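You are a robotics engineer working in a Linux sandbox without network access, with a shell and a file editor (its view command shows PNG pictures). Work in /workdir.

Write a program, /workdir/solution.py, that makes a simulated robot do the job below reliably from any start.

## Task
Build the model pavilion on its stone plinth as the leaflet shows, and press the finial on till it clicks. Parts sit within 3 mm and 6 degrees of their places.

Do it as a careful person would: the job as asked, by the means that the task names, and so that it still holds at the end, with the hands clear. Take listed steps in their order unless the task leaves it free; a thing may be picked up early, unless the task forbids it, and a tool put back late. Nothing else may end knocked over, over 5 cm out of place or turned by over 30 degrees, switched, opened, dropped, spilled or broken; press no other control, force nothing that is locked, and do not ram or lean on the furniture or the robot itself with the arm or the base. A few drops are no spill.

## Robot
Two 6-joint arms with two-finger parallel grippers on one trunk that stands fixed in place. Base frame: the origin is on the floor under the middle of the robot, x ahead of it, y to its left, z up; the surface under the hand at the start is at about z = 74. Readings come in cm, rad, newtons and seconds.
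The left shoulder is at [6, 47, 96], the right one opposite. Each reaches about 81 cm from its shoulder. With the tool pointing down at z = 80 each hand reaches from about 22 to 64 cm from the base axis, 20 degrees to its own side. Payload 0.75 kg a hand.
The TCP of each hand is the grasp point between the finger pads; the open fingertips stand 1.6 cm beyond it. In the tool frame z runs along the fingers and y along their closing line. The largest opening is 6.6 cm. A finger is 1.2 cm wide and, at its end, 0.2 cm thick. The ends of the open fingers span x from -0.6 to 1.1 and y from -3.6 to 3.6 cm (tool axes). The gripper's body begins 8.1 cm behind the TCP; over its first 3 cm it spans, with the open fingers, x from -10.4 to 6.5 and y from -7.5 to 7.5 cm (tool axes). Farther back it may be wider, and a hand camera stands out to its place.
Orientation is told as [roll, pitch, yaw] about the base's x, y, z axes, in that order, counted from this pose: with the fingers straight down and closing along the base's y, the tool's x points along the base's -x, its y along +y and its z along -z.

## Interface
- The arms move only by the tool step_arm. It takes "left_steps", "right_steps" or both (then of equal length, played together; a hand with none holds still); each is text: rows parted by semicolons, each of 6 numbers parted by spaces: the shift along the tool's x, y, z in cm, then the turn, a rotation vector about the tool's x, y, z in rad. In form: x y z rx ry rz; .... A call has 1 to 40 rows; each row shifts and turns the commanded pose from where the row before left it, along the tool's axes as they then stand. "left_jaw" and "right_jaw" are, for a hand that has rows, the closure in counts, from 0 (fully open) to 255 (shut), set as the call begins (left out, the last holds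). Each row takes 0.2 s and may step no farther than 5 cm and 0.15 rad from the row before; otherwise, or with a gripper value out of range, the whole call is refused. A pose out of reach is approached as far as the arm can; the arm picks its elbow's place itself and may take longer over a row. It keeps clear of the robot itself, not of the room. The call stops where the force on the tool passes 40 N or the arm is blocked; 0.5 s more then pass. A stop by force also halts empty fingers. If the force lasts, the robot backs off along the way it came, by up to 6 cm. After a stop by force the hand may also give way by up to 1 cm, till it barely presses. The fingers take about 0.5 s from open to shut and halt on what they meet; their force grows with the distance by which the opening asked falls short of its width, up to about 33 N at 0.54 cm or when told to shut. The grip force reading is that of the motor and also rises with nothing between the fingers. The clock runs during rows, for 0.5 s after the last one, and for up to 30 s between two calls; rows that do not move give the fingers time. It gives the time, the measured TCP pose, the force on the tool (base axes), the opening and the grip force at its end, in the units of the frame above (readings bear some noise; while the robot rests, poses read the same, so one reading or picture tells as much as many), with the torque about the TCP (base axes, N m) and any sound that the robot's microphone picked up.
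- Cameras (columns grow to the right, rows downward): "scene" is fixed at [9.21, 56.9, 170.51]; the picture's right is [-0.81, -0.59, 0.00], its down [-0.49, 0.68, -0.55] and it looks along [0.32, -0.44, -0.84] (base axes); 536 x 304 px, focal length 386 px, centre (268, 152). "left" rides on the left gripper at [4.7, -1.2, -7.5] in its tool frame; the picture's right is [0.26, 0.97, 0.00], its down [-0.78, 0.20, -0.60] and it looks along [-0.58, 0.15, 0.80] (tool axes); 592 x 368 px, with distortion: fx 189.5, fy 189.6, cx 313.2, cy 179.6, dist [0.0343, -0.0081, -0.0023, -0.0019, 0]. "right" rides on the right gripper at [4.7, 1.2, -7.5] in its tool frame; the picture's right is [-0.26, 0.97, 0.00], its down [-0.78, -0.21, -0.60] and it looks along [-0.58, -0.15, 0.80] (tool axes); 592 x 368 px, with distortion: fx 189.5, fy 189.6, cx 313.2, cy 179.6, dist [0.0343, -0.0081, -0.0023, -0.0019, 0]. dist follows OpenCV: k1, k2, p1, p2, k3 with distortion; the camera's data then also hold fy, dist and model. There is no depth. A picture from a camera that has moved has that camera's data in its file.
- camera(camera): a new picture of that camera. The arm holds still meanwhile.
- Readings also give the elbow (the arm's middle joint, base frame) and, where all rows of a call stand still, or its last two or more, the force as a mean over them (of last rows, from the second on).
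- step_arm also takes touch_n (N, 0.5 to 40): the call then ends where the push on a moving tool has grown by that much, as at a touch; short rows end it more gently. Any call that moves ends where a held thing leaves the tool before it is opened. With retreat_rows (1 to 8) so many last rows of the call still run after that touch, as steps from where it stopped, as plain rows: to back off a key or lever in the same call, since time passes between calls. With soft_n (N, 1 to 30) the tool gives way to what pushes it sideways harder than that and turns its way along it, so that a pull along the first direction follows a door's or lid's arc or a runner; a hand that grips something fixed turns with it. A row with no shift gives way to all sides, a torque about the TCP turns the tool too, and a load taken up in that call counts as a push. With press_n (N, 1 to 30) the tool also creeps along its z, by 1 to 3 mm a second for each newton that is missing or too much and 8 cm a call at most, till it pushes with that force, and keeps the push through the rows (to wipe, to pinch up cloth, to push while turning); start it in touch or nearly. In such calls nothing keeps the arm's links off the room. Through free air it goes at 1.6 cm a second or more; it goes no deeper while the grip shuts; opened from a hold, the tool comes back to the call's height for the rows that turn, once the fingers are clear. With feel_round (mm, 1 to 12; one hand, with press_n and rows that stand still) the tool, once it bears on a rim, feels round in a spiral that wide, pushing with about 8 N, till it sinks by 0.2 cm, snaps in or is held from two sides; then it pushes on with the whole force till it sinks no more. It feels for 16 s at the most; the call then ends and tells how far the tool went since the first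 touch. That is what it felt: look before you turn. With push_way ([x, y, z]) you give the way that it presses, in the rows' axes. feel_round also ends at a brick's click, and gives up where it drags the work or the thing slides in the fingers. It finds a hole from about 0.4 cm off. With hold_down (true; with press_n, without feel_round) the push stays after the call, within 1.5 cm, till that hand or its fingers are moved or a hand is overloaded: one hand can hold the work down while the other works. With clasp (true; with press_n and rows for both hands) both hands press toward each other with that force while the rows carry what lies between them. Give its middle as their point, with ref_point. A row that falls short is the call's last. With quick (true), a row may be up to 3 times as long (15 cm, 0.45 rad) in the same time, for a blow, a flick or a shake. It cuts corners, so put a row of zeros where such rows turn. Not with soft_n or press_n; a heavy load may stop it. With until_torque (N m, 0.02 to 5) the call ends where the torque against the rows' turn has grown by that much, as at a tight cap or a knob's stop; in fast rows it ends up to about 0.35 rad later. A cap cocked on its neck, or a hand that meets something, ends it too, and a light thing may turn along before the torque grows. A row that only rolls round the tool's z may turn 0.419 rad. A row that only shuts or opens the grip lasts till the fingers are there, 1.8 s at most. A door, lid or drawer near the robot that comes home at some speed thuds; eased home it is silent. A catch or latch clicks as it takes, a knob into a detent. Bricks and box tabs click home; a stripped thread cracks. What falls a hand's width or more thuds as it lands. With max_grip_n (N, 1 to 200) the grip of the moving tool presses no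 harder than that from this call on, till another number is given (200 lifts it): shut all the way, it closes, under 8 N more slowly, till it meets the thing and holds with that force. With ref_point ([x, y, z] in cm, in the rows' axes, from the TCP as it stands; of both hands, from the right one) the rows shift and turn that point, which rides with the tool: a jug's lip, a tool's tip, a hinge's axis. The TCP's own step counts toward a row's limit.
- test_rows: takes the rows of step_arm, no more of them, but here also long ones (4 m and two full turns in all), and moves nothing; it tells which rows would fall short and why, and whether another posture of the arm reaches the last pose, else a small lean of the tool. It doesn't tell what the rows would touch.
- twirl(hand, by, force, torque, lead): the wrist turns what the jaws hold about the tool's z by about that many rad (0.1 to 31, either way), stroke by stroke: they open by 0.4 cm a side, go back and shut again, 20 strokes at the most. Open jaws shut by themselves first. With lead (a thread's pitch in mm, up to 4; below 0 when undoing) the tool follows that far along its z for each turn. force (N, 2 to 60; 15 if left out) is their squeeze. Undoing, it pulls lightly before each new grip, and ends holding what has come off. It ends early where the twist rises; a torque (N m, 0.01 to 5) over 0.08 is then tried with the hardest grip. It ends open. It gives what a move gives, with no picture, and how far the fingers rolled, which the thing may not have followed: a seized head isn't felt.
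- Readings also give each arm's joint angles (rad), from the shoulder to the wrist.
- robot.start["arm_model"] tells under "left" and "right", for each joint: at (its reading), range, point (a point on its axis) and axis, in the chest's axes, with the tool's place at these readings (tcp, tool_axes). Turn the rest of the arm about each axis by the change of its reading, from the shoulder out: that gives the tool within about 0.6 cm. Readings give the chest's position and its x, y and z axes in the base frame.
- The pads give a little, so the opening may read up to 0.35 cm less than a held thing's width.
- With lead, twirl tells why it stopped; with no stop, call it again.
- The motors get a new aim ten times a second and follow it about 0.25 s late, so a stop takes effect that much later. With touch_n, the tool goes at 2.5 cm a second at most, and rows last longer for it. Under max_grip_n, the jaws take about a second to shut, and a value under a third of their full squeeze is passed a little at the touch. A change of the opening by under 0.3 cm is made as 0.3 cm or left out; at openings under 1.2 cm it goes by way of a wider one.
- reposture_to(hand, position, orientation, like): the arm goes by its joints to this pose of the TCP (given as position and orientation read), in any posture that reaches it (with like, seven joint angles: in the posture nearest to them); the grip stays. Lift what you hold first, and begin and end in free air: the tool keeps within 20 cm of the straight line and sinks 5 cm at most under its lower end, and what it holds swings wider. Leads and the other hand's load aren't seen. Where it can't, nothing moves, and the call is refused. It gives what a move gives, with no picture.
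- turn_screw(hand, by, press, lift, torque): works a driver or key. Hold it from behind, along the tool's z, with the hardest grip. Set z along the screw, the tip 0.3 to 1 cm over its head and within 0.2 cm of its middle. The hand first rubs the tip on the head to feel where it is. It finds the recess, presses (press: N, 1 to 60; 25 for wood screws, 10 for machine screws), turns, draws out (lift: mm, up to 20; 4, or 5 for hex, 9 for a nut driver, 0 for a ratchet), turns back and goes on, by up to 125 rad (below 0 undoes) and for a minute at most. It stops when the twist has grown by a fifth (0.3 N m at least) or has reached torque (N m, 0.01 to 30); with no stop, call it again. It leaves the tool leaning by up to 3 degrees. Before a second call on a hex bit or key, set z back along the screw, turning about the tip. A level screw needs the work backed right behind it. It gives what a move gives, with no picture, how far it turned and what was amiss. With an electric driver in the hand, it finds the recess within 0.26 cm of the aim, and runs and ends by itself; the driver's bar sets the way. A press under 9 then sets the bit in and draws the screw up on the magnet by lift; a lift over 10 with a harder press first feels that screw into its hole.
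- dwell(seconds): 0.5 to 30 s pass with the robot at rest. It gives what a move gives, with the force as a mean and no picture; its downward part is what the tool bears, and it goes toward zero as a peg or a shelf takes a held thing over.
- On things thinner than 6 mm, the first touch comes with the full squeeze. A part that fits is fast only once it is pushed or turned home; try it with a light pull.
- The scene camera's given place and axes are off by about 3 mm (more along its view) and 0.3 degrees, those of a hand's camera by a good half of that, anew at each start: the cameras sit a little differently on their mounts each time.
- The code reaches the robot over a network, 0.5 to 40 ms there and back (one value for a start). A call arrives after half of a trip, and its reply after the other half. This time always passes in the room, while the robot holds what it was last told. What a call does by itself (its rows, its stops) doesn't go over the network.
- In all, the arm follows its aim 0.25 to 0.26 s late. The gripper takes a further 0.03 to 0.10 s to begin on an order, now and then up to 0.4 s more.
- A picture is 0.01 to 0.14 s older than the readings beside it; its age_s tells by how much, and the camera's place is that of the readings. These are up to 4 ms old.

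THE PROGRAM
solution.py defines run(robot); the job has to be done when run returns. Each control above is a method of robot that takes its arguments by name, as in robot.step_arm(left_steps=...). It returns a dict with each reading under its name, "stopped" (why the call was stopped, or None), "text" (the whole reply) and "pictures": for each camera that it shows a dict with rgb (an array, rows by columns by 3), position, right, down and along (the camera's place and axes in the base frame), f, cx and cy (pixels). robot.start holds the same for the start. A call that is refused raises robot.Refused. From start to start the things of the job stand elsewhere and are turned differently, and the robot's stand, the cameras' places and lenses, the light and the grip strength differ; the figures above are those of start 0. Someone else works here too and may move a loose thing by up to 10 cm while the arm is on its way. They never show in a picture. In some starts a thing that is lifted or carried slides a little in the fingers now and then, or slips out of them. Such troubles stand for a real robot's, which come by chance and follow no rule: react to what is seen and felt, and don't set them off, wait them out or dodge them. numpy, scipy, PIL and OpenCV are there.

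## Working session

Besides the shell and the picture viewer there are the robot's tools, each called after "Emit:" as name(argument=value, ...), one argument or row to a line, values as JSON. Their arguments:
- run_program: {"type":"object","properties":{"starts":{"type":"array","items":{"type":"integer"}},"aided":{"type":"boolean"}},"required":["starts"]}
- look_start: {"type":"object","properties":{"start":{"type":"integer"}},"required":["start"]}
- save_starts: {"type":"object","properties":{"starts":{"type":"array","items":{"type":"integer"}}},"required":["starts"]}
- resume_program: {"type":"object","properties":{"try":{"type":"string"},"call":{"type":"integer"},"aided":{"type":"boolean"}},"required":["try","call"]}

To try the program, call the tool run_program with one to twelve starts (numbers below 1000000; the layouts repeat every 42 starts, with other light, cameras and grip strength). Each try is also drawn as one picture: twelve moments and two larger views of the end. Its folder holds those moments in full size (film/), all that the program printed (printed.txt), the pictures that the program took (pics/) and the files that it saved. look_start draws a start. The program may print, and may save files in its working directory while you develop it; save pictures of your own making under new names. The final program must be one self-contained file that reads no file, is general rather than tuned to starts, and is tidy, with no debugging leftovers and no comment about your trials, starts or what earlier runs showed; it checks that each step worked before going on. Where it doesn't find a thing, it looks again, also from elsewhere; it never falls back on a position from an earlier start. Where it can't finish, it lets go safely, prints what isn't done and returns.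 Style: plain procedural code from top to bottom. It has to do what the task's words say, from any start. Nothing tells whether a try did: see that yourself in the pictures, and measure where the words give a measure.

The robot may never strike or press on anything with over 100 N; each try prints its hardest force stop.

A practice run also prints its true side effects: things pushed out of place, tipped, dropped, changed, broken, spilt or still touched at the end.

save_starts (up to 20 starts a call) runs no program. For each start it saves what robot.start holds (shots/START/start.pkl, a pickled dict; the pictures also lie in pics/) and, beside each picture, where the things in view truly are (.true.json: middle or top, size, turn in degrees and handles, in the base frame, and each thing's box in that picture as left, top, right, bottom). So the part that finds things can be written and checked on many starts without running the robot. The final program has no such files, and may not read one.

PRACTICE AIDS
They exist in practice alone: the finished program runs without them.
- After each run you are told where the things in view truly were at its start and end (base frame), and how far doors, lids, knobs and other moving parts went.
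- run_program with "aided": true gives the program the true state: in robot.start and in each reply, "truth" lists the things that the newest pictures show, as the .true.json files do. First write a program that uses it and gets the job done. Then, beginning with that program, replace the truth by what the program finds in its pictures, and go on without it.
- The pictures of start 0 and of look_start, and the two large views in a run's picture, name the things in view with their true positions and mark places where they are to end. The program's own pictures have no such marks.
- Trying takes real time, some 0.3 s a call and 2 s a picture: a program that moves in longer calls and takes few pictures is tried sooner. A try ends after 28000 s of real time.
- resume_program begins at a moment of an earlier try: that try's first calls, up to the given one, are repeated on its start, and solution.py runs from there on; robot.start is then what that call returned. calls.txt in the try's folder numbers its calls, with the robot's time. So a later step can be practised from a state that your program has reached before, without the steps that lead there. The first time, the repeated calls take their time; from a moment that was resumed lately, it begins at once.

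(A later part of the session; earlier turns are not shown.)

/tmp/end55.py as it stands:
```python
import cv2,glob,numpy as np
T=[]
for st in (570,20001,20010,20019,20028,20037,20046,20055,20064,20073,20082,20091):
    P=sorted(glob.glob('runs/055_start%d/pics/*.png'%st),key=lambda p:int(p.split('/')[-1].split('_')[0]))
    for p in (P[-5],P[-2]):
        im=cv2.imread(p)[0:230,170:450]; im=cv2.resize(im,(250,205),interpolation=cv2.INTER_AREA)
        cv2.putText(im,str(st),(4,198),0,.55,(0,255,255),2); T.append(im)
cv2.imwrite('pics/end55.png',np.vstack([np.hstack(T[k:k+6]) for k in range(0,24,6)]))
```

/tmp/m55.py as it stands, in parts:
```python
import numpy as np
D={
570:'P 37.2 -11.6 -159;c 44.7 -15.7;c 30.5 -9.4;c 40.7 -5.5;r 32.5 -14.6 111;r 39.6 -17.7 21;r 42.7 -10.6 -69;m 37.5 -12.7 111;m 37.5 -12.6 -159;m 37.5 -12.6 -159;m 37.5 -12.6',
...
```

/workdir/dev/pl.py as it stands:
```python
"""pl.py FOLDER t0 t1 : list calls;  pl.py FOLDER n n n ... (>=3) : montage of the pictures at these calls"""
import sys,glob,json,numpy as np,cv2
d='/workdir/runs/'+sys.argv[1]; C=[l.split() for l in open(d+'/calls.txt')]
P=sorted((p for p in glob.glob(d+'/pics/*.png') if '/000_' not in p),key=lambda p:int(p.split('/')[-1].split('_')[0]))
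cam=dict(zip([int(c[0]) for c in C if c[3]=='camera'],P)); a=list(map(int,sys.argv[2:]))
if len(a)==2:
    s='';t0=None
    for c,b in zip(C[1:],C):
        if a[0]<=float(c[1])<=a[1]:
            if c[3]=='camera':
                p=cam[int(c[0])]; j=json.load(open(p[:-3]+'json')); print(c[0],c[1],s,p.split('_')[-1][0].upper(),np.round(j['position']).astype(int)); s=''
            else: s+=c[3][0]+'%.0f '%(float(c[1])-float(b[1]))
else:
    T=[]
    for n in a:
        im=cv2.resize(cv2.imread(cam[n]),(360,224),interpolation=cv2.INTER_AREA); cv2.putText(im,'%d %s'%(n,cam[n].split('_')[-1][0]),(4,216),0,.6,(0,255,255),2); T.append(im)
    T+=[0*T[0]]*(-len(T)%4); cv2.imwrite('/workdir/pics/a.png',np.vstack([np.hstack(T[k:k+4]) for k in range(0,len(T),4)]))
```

```bash
cd /workdir; python3 - <<'E'
import re
s=open('/tmp/m55.py').read()
new='''D={
30244:'P 49 2.7 -72;c 57 -0.5;c 46.5 -3.9;c 43.2 6.6;r 48.3 8.2 -162;r 55.3 4.7 -72;r 51.6 -2.2 -162;m 50.1 3;r 51.7 -2.3 -162;r 48.4 8.3 18;m 50.1 3 -72;m 50.1 3.1 -162;m 50.1 3.1 -72;m 50.1 3.1',
30273:'P 39.9 -4.9 -64;c 33.6 -1.8;c 48.2 -7;c 38.3 -11.7;c 43.5 3;r 43.2 -9.4 26;r 38.5 0.5 -154;r 45.8 -2 -64;m 40.9 -4.4;r 35.9 -6.7 -64;r 45.9 -2 115;m 40.9 -4.5 116;m 40.9 -4.5 116;m 41 -4.4 -154;m 41 -4.4',
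30283:'P 44.7 -2.6 -79;c 52.3 -6.8;c 41.5 -8.9;c 50.2 4;r 46.8 -7.8 11;r 44.7 2.9 11;r 51.2 -1.3 101;m 45.9 -2.5;r 46.9 -7.8 11;m 45.9 -2.4 -170;m 45.9 -2.3 -80;m 45.9 -2.3 100;m 45.9 -2.3',
30326:'P 46.4 -0.8 -88;c 53.2 -6.1;c 41.9 4.5;r 47.7 -6.3 -178;r 53 -0.6 -88;r 47.3 4.7 2;m 47.6 -0.8;r 42 -0.9 -88;m 47.5 -0.8 -88;m 47.6 -0.8 -178;m 47.6 -0.7 92;m 47.6 -0.7',
30376:'P 51.7 -9.8 -88;c 58.5 -15;c 47.5 -15.4;c 47.2 -4.3;r 52.9 -15.2 -178;r 58.3 -9.5 -88;r 52.6 -4.2 -178;m 52.8 -9.7;m 52.9 -9.6 -88;m 52.9 -9.6 -88;m 52.9 -9.6 3;m 52.9 -9.6',
30421:'P 52.9 -4.3 -77;c 60.6 -8.1;c 47.3 0.1;c 49.9 -10.6;r 55.2 -9.4 13;r 52.6 1.3 13;r 59.3 -2.8 -77;m 54.1 -4 14;m 54 -4 104;m 54 -3.9 -76;m 54 -3.9',
30466:'P 48.8 -7.2 5;c 53.7 -0.1;c 54.7 -11.1;c 43.7 -12.1;c 42.7 -1.1;r 43.2 -6.6 96;r 54.2 -5.6 95;r 48.1 -0.6 -174;m 48.7 -6.1;r 49.2 -11.6 5;m 48.8 -6.1 -174;m 48.8 -6.1 -174;m 48.8 -6.1 97;m 48.8 -6.1',
30511:'P 55 -14.7 -4;c 49.2 -18.6;c 60.2 -19.4;c 50 -7.7;r 49.6 -13.2 85;r 60.8 -14 86;r 55.5 -8.1 -4;m 55.1 -13.5;r 55.6 -8.1 176;m 55.2 -13.6 176;m 55.2 -13.6 -94;m 55.2 -13.6 -4;m 55.2 -13.6',
30554:'P 48.2 -6.6 87;c 52.3 -12.3;c 42 -0.7;c 52.9 -1.3;r 46.7 -12 177;r 41.6 -6.1 -93;r 47.4 -1 -3;m 47.1 -6.5;m 47.2 -6.6 87;m 47.2 -6.6 177;m 47.2 -6.5 177;m 47.2 -6.5',
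30602:'P 51.9 -3.2 -7;c 45.9 -6.9;c 56.8 -8.2;c 47.2 4;r 46.6 -1.4 -97;r 57.5 -2.7 83;m 52 -2.1;r 52.6 3.4 173;r 51.3 -7.6 -7;r 46.5 -1.4 -97;m 52.1 -2 -7;m 52 -2 -7;m 52.1 -2.1 -7;m 52.1 -2.1',
30649:'P 49.2 -3.6 126;c 40.6 -3;c 56 -5.5;c 47.1 -11.9;r 51.5 -8.7 36;r 43.8 -7.5 126;m 48.3 -4.3;m 48.2 -4.3 126;m 48.3 -4.3 126;m 48.2 -4.3 126;m 48.2 -4.3',
30697:'P 27.3 -4.3 -101;c 24.1 2;c 22 -8.9;r 27.4 -9.9 169;r 29.4 0.9 -11;m 28.4 -4.5;r 29.5 0.9 -11;r 27.4 -9.9 -11;m 28.4 -4.5 -11;m 28.4 -4.5 -11;m 28.5 -4.5 79;m 28.5 -4.5'}
'''
exec('import numpy as np\n'+new+s[s.index('S={'):])
E
sed -e 's/055_/056_/; s/end55/end56/; s/for st in (.*):/for st in (30244,30273,30283,30326,30376,30421,30466,30511,30554,30602,30649,30697):/' /tmp/end55.py > /tmp/end56.py; python3 /tmp/end56.py; ls runs/056_start30421/film; cd dev; python3 pl.py 056_start30421 130 620
```

```text
30244 parts listed 13 worst mm 1.5 worst deg 0.0
30273 parts listed 14 worst mm 1.4 worst deg 1.0
30283 parts listed 12 worst mm 1.6 worst deg 1.0
30326 parts listed 11 worst mm 1.2 worst deg 0.0
30376 parts listed 11 worst mm 1.9 worst deg 1.0
30421 parts listed 10 worst mm 1.6 worst deg 1.0
30466 parts listed 13 worst mm 1.3 worst deg 2.0
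30511 parts listed 12 worst mm 2.4 worst deg 1.0
30554 parts listed 11 worst mm 1.5 worst deg 0.0
30602 parts listed 13 worst mm 1.3 worst deg 0.0
30649 parts listed 10 worst mm 1.2 worst deg 0.0
30697 parts listed 11 worst mm 1.2 worst deg 0.0
00_0s.png
01_52s.png
02_120s.png
03_226s.png
04_370s.png
05_566s.png
06_868s.png
07_1078s.png
08_1333s.png
09_1642s.png
10_2126s.png
11_2591s.png
69 157.2 r31 s6  L [39  4 85]
96 185.2 s1 s2 s2 s1 s1 s1 s1 s1 s1 s1 s1 s1 s1 s2 s1 s1 s1 s1 s1 s1 s1 s1 s2 s1 s2 s2  L [37  6 86]
101 195.8 r1 s4 r1 s5  R [40 -5 85]
116 213.3 s1 s2 s2 s1 s1 s1 s1 s1 s1 s1 s2 s2 s2 s2  R [41 -5 87]
122 226.4 r1 s5 s2 r1 s5  L [25 -3 86]
125 234.6 r1 s7  L [29 14 94]
129 244.7 r1 s8 s1  L [36 17 85]
135 261.0 r1 s5 s2 r1 s7  R [35  7 92]
139 271.2 r1 s8 s1  R [35 -9 90]
142 280.4 r1 s8  R [ 39 -19  86]
147 295.7 r2 s5 r1 s7  L [53  6 88]
150 304.5 r1 s8  L [35 -8 82]
153 313.5 r1 s8  L [55  3 89]
158 325.4 r1 s6 r1 s5  R [ 60 -20  88]
161 331.4 r1 s5  R [38 -6 87]
165 343.0 r1 s8 s2  R [ 46 -19  87]
170 364.9 r8 s8 r1 s5  L [37 -4 83]
196 392.7 s1 s2 s2 s1 s1 s1 s1 s1 s1 s1 s1 s1 s1 s1 s2 s1 s1 s1 s1 s1 s1 s2 s1 s2 s2  L [36 -3 84]
201 404.5 r1 s5 r1 s5  R [ 43 -24  81]
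210 417.4 s2 s2 s2 s2 s1 s2 r1 s3  R [ 50 -13  85]
216 428.9 s2 s1 s2 r1 s6  L [54  9 89]
217 429.0  R [ 50 -12  82]
239 445.3 s1 s1 s1 s1 s1 s1 s1 s1 s1 s1 s1 s1 s1 s1 s1 s1 s1 s1 s1 s1 s1  L [54  9 89]
240 445.4  R [ 50 -12  80]
245 452.2 s2 s2 s1 s2  L [54  9 89]
246 452.3  R [ 49 -17  84]
251 467.9 r2 s4 r1 s8  L [21 24 85]
260 484.5 s2 s2 s2 s2 s1 s2 r1 s7  L [54  8 89]
267 497.8 s2 s2 s1 s1 r1 s7  L [55  8 85]
268 497.9  R [ 55 -16  89]
272 501.4 s1 s1 s1  L [55  9 84]
273 501.5  R [ 55 -16  89]
276 504.1 s1 s1  L [55  8 85]
277 504.2  R [ 55 -16  89]
290 513.6 s1 s1 s1 s1 s1 s1 s1 s1 s1 s1 s1 s1  L [55  8 84]
291 513.6  R [ 55 -16  89]
294 516.6 s2 s1  L [54  7 84]
295 516.7  R [ 55 -16  89]
301 523.2 s1 s1 s1 s1 s2  L [55  8 85]
302 523.3  R [ 55 -16  89]
323 539.0 s1 s1 s1 s1 s1 s1 s1 s1 s1 s1 s1 s1 s1 s1 s1 s1 s1 s1 s1 s1  L [55  8 84]
324 539.1  R [ 55 -16  89]
328 542.6 s2 s1 s1  L [55  8 87]
329 542.7  R [ 55 -16  89]
332 545.1 s2 s1  L [55  8 88]
333 545.1  R [ 55 -16  89]
336 548.5 s2 s1  L [55  8 88]
337 548.6  R [ 55 -16  89]
339 549.7 s1  L [56  8 89]
340 549.8  R [ 55 -16  89]
343 553.6 s2 s2  L [55  8 87]
344 553.6  R [ 55 -16  89]
346 555.1 s2  L [55  8 88]
347 555.2  R [ 55 -16  89]
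350 558.6 s2 s1  L [55  8 88]
351 558.6  R [ 55 -16  89]
353 560.5 s2  L [55  8 87]
354 560.5  R [ 55 -16  89]
356 562.0 s2  L [55  8 87]
357 562.1  R [ 55 -16  89]
360 564.9 s2 s1  L [55  8 85]
361 564.9  R [ 55 -16  89]
368 570.0 s1 s1 s1 s1 s1 s1  L [55  8 84]
369 570.0  R [ 55 -16  89]
379 592.3 s1 s1 s2 s2 s2 r2 s7 r1 s5  L [29  6 88]
382 597.1 r1 s4  L [29  6 88]
383 597.2  R [ 40 -12  98]
395 619.2 s2 s2 s2 s2 s2 s2 s2 r2 s5 r1 s2  R [ 38 -21  98]
```

View /workdir/pics/end56.png

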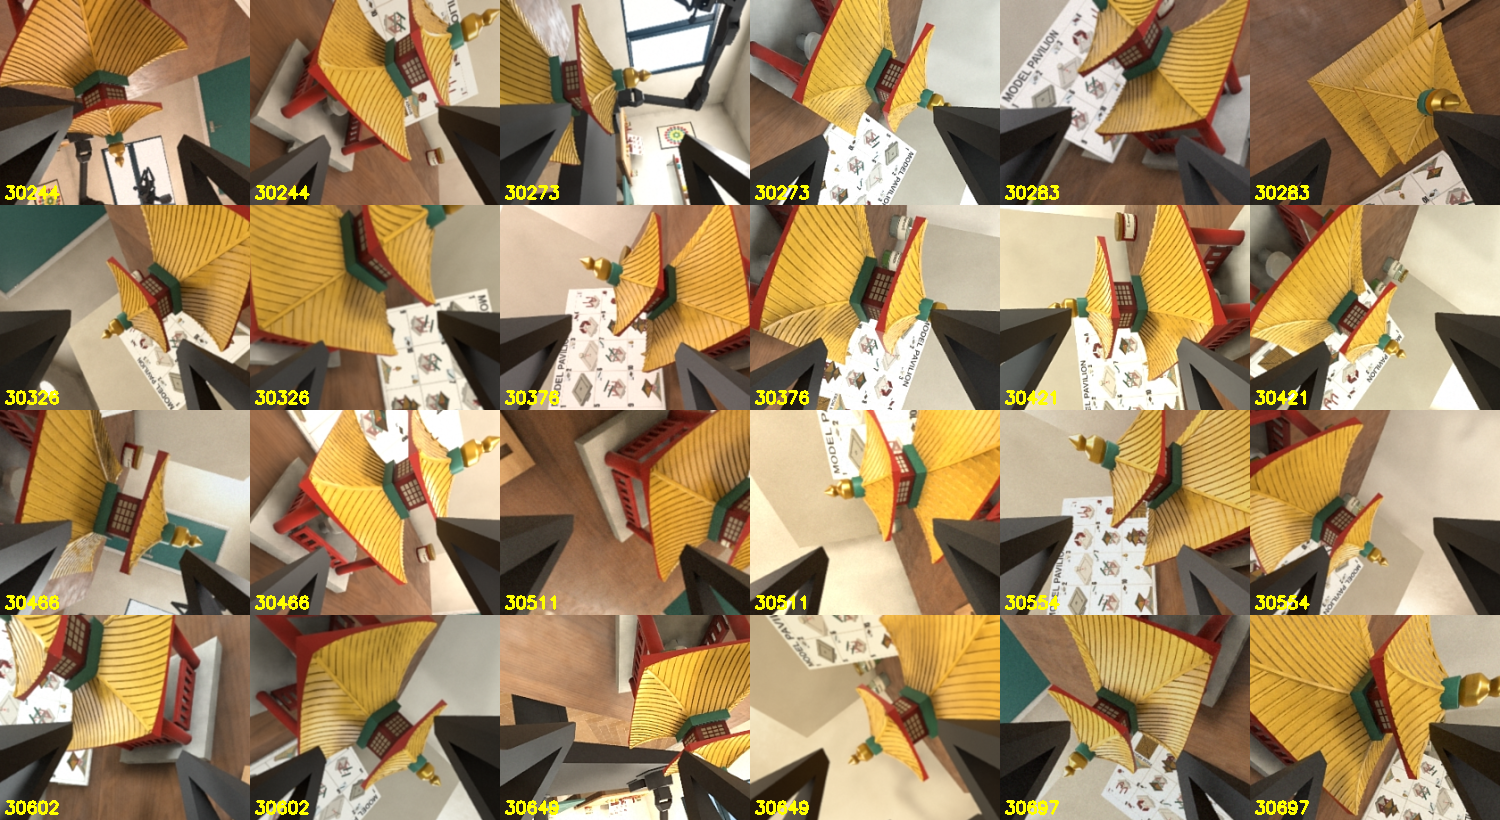

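```bash
cd /workdir/dev; python3 pl.py 056_start30421 69 96 101 116 122 125 170 196; python3 - <<'E'
import cv2,numpy as np,glob
P=sorted(glob.glob('/workdir/runs/056_start30421/film/*.png')); P=[P[k] for k in (1,3,4,5)]
T=[cv2.resize(cv2.imread(p)[130:280,290:470],(360,300),interpolation=cv2.INTER_CUBIC) for p in P]
for t,p in zip(T,P): cv2.putText(t,p.split('_')[-1][:-4],(4,290),0,.7,(0,255,255),2)
cv2.imwrite('/workdir/pics/b.png',np.vstack([cv2.imread('/workdir/pics/a.png'),np.hstack(T)]))
E
sed -n 100,117p ../runs/056_start30421/calls.txt | tr '\n' ';'
```

```text
100 195.8 s step_arm;101 195.8 s camera;102 197.2 s step_arm;103 198.8 s step_arm;104 200.3 s step_arm;105 201.1 s step_arm;106 201.8 s step_arm;107 202.7 s step_arm;108 203.4 s step_arm;109 204.2 s step_arm;110 205.2 s step_arm;111 205.9 s step_arm;112 207.8 s step_arm;113 209.4 s step_arm;114 210.9 s step_arm;115 213.3 s step_arm;116 213.3 s camera;117 214.5 s reposture_to;
```

View /workdir/pics/b.png

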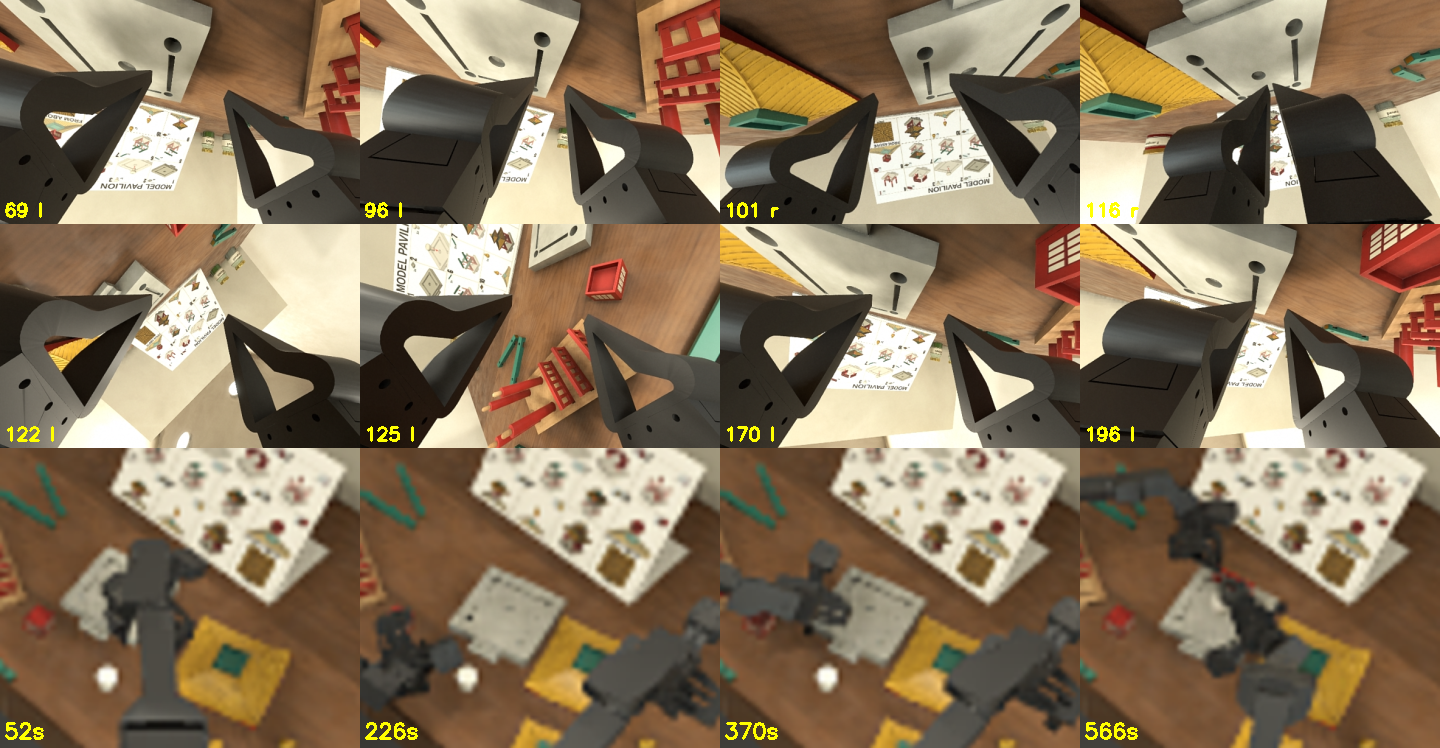

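```bash
cd /workdir; cmp solution.py runs/056_start30697/solution.py && echo "solution.py is the tested file"; cat > /tmp/seeks.py <<'E'
import glob,re,cv2,numpy as np
T=[]
for d in sorted(glob.glob('runs/05[56]_*')):
    C=[l.split() for l in open(d+'/calls.txt')]
    P=sorted((p for p in glob.glob(d+'/pics/*.png') if '/000_' not in p),key=lambda p:int(p.split('/')[-1].split('_')[0]))
    N=[int(c[0]) for c in C if c[3]=='camera']
    s=''.join(p.split('_')[-1][0] if n-1 not in N and n+1 not in N else 'x' for p,n in zip(P,N))
    K=[m.start() for m in re.finditer('l{2,3}r{2,3}(l{4,5}r{4,5})?l{2,3}r{2,3}',s) if m.start()>=20]
    st=d.split('start')[1]; print(st,[N[k] for k in K])
    for k in K[:1] if st=='20010' else K:
        pair=[cv2.resize(cv2.imread(P[j])[0:270,130:490],(184,138),interpolation=cv2.INTER_AREA) for j in (k-1,k+9)]
        t=np.pad(np.hstack(pair),((2,2),(3,3),(0,0)),constant_values=255); cv2.putText(t,'%s:%d'%(st,N[k]),(5,134),0,.5,(0,255,255),2); T.append(t)
T+=[0*T[0]]*(-len(T)%4); print(len(T))
cv2.imwrite('pics/seeks.png',np.vstack([np.hstack(T[k:k+4]) for k in range(0,len(T),4)]))
E
python3 /tmp/seeks.py
```

```text
solution.py is the tested file
20001 [105]
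20010 [104, 1408, 1468, 1524, 1584, 1648, 1707, 1927]
20019 []
20028 [654, 1194]
20037 []
20046 []
20055 [106]
20064 []
20073 []
20082 []
20091 []
570 [74]
30244 []
30273 []
30283 []
30326 []
30376 []
30421 [147]
30466 []
30511 [176]
30554 []
30602 []
30649 [73]
30697 [1097]
12
```

View /workdir/pics/seeks.png

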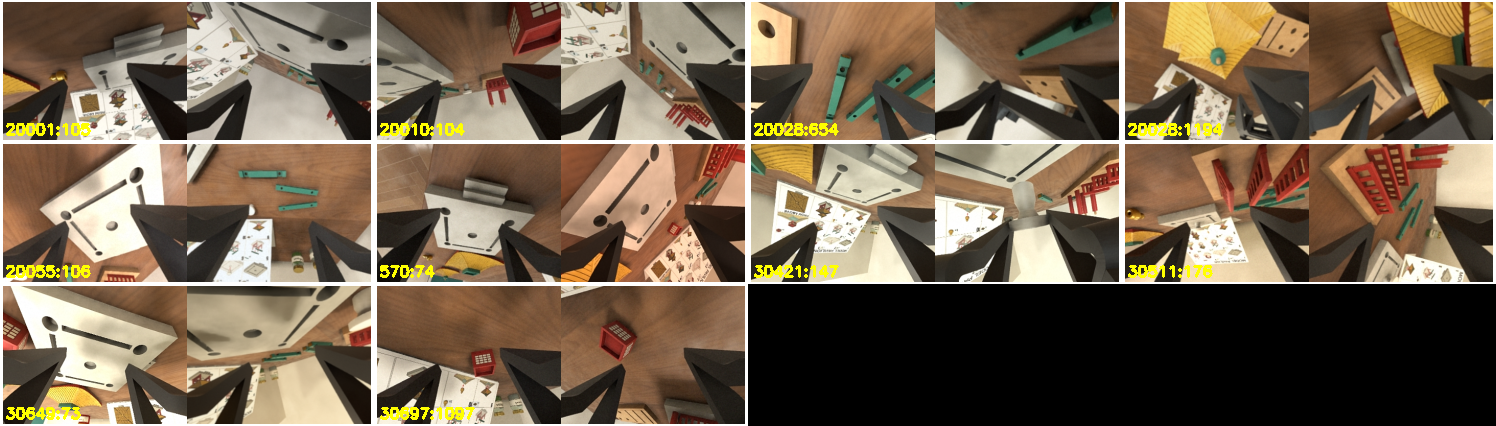

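```bash
cd /workdir; cat > /tmp/seeks2.py <<'E'
import glob,re,cv2,numpy as np
def load(d):
    C=[l.split() for l in open(d+'/calls.txt')]
    P=sorted((p for p in glob.glob(d+'/pics/*.png') if '/000_' not in p),key=lambda p:int(p.split('/')[-1].split('_')[0]))
    return [int(c[0]) for c in C if c[3]=='camera'],P
for d in sorted(glob.glob('runs/05[56]_*')):
    N,P=load(d); s=''.join('s' if n-1 not in N and n+1 not in N else 'x' for n in N)
    print(d.split('start')[1],[(N[m.start()],len(m[0])) for m in re.finditer('s+',s) if len(m[0])>(27 if m.start()==0 else 9)])
R=[]
for d,n in (('056_start30697',1097),('055_start20028',654),('055_start20028',1194),('055_start20010',1927)):
    N,P=load('runs/'+d); k=N.index(n); T=[]
    for j in (k-2,k-1,k+1,k+4,k+7):
        t=cv2.resize(cv2.imread(P[j])[0:280,110:510],(300,210),interpolation=cv2.INTER_AREA); cv2.putText(t,'%s:%d'%(d[9:],N[j]),(5,204),0,.55,(0,255,255),2); T.append(t)
    R.append(np.hstack(T))
cv2.imwrite('pics/seeks2.png',np.vstack(R))
E
python3 /tmp/seeks2.py; cd dev; python3 pl.py 056_start30697 $(awk '$1==1097{print int($2)-60, int($2)+5}' ../runs/056_start30697/calls.txt); python3 pl.py 055_start20028 $(awk '$1==654{print int($2)-60, int($2)+5}' ../runs/055_start20028/calls.txt)
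```

```text
20001 [(5, 43), (1130, 10)]
20010 [(5, 49), (1373, 86), (1879, 23)]
20019 [(698, 62)]
20028 [(642, 15), (1194, 30)]
20037 []
20046 []
20055 [(5, 47), (1134, 10)]
20064 [(486, 15)]
20073 []
20082 []
20091 [(813, 18), (978, 15)]
570 [(5, 35), (842, 12)]
30244 []
30273 []
30283 []
30326 [(671, 18)]
30376 [(712, 12)]
30421 [(5, 40), (1100, 23)]
30466 [(5, 39)]
30511 [(171, 15), (1022, 15), (1252, 10)]
30554 [(744, 19)]
30602 [(804, 12)]
30649 [(5, 35), (1176, 19)]
30697 [(5, 30), (1070, 21)]
1081 1541.1 r1 s8 r1 s7  R [ 37  -1 104]
1084 1549.2 r1 s7  R [  7 -17  92]
1088 1560.5 r1 s8 s2  R [ 30 -25  88]
1092 1573.8 r3 s9 s2  R [42 -7 86]
1097 1585.2 r1 s5 r1 s5  L [ 36 -11  96]
611 839.7 r1 s5  L [29  3 97]
612 839.8  R [ 25 -10  93]
631 853.6 s2 s1 s1 s1 s1 s1 s1 s1 s1 s1 s1 s1 s1 s1 s1 s1 s1 s1  L [29  3 97]
632 853.6  R [ 25 -10  91]
636 859.7 s2 s2 s2  L [29  3 97]
637 859.7  R [ 22 -10  97]
642 871.2 r2 s4 r1 s5  L [35 21 89]
654 894.1 s2 s1 s2 s2 s1 s2 r2 s3 s2 r1 s7  L [ 33  -7 104]
```

View /workdir/pics/seeks2.png

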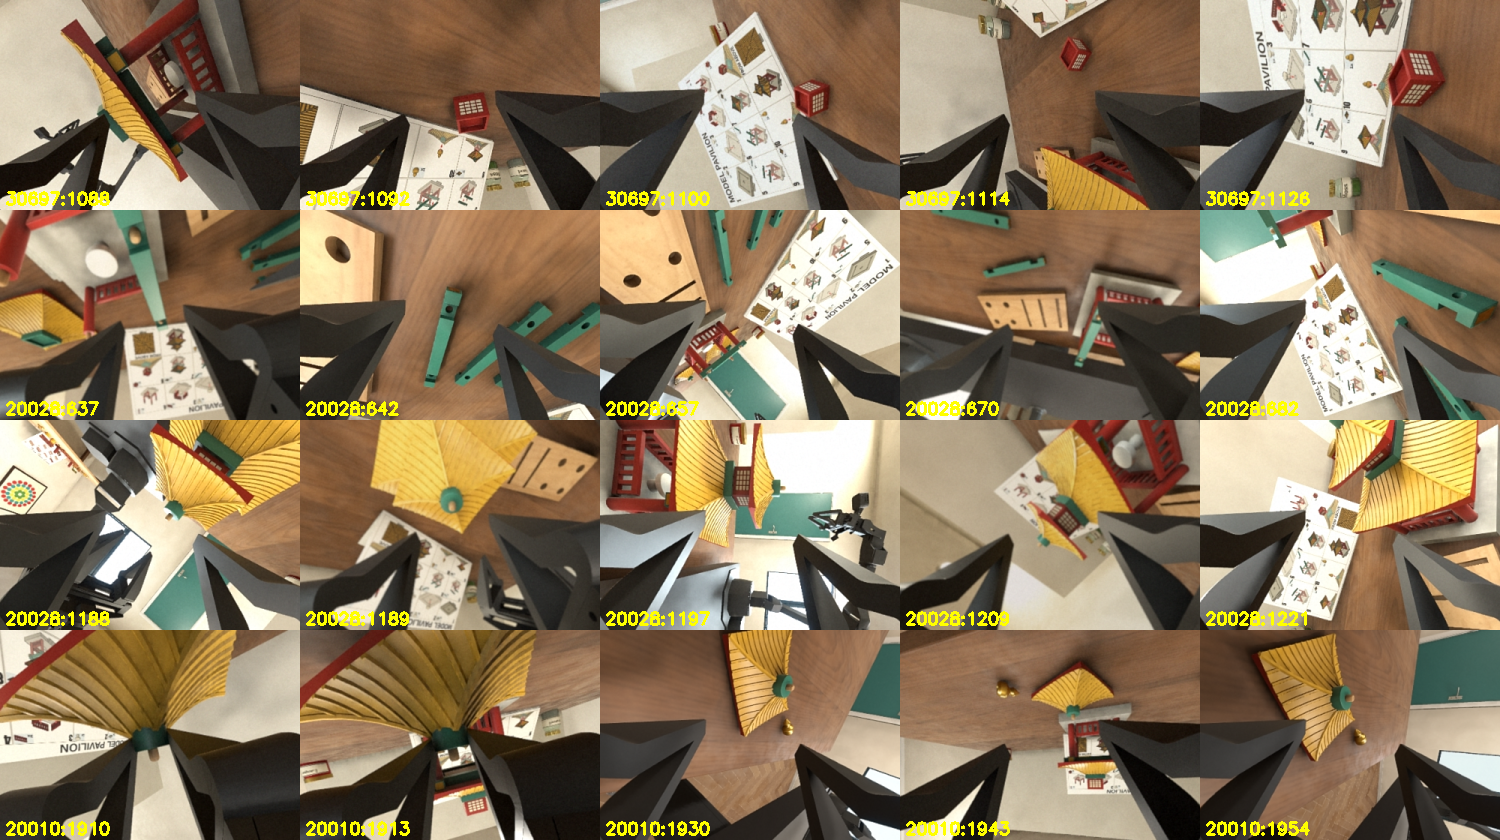

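```bash
cd /workdir; cat > /tmp/seeks3.py <<'E'
exec(open('/tmp/seeks2.py').read().split('for d in sorted')[0])
R=[]
for d,n,J in (('055_start20019',698,(0,1,2,4,14,28,42,56)),('055_start20064',486,(0,1,2,3,5,8,11,13)),('055_start20091',813,(0,1,2,3,5,8,11,14)),('056_start30326',671,(0,1,2,3,5,8,11,14)),('056_start30554',744,(0,1,2,3,5,8,11,14)),('056_start30421',1100,(0,1,2,4,8,12,16,20)),('056_start30649',1176,(0,5,6,7,9,12,15,18)),('056_start30511',1022,(0,1,2,5,7,9,11,13)),('055_start20091',978,(0,1,2,5,7,9,11,13))):
    N,P=load('runs/'+d); k=N.index(n); T=[]
    for j in J:
        t=cv2.resize(cv2.imread(P[k+j])[0:280,110:510],(192,134),interpolation=cv2.INTER_AREA); cv2.putText(t,'%s:%d'%(d[9:],N[k+j]),(3,130),0,.45,(0,255,255),1); T.append(t)
    R.append(np.hstack(T))
cv2.imwrite('pics/seeks3.png',np.vstack(R))
E
python3 /tmp/seeks3.py
```

```text
(no output)
```

View /workdir/pics/seeks3.png

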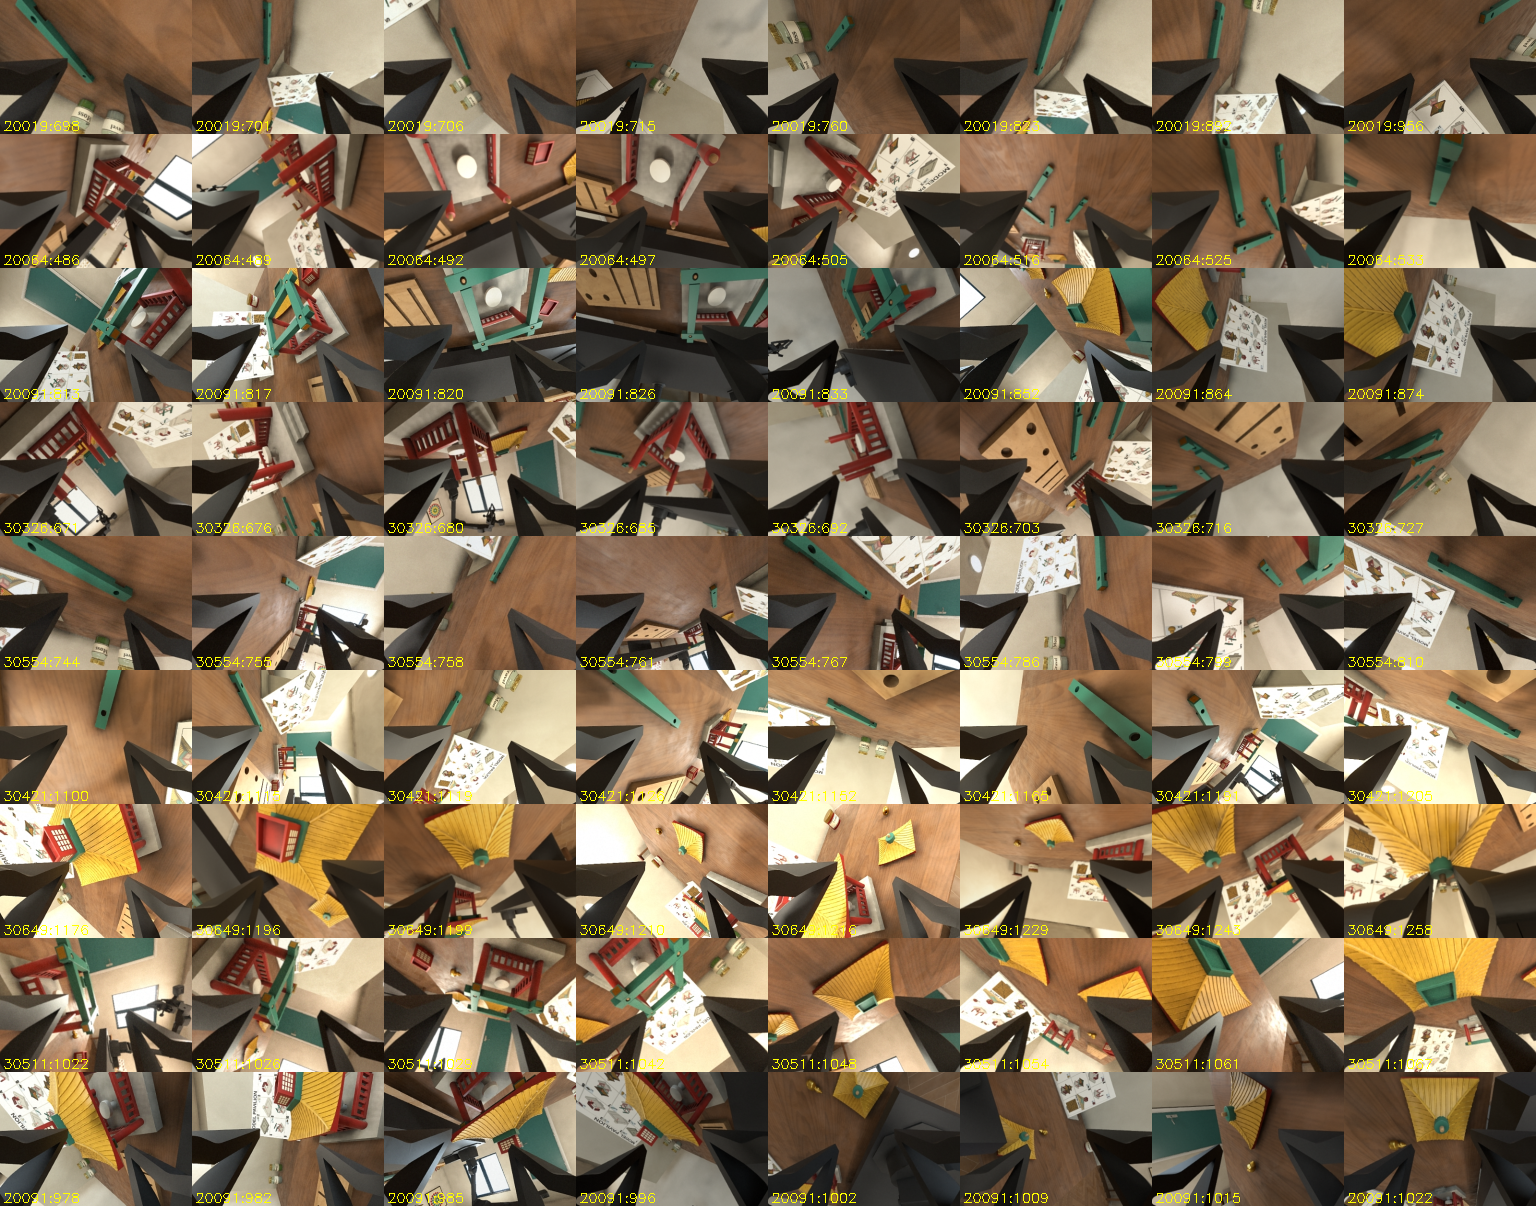

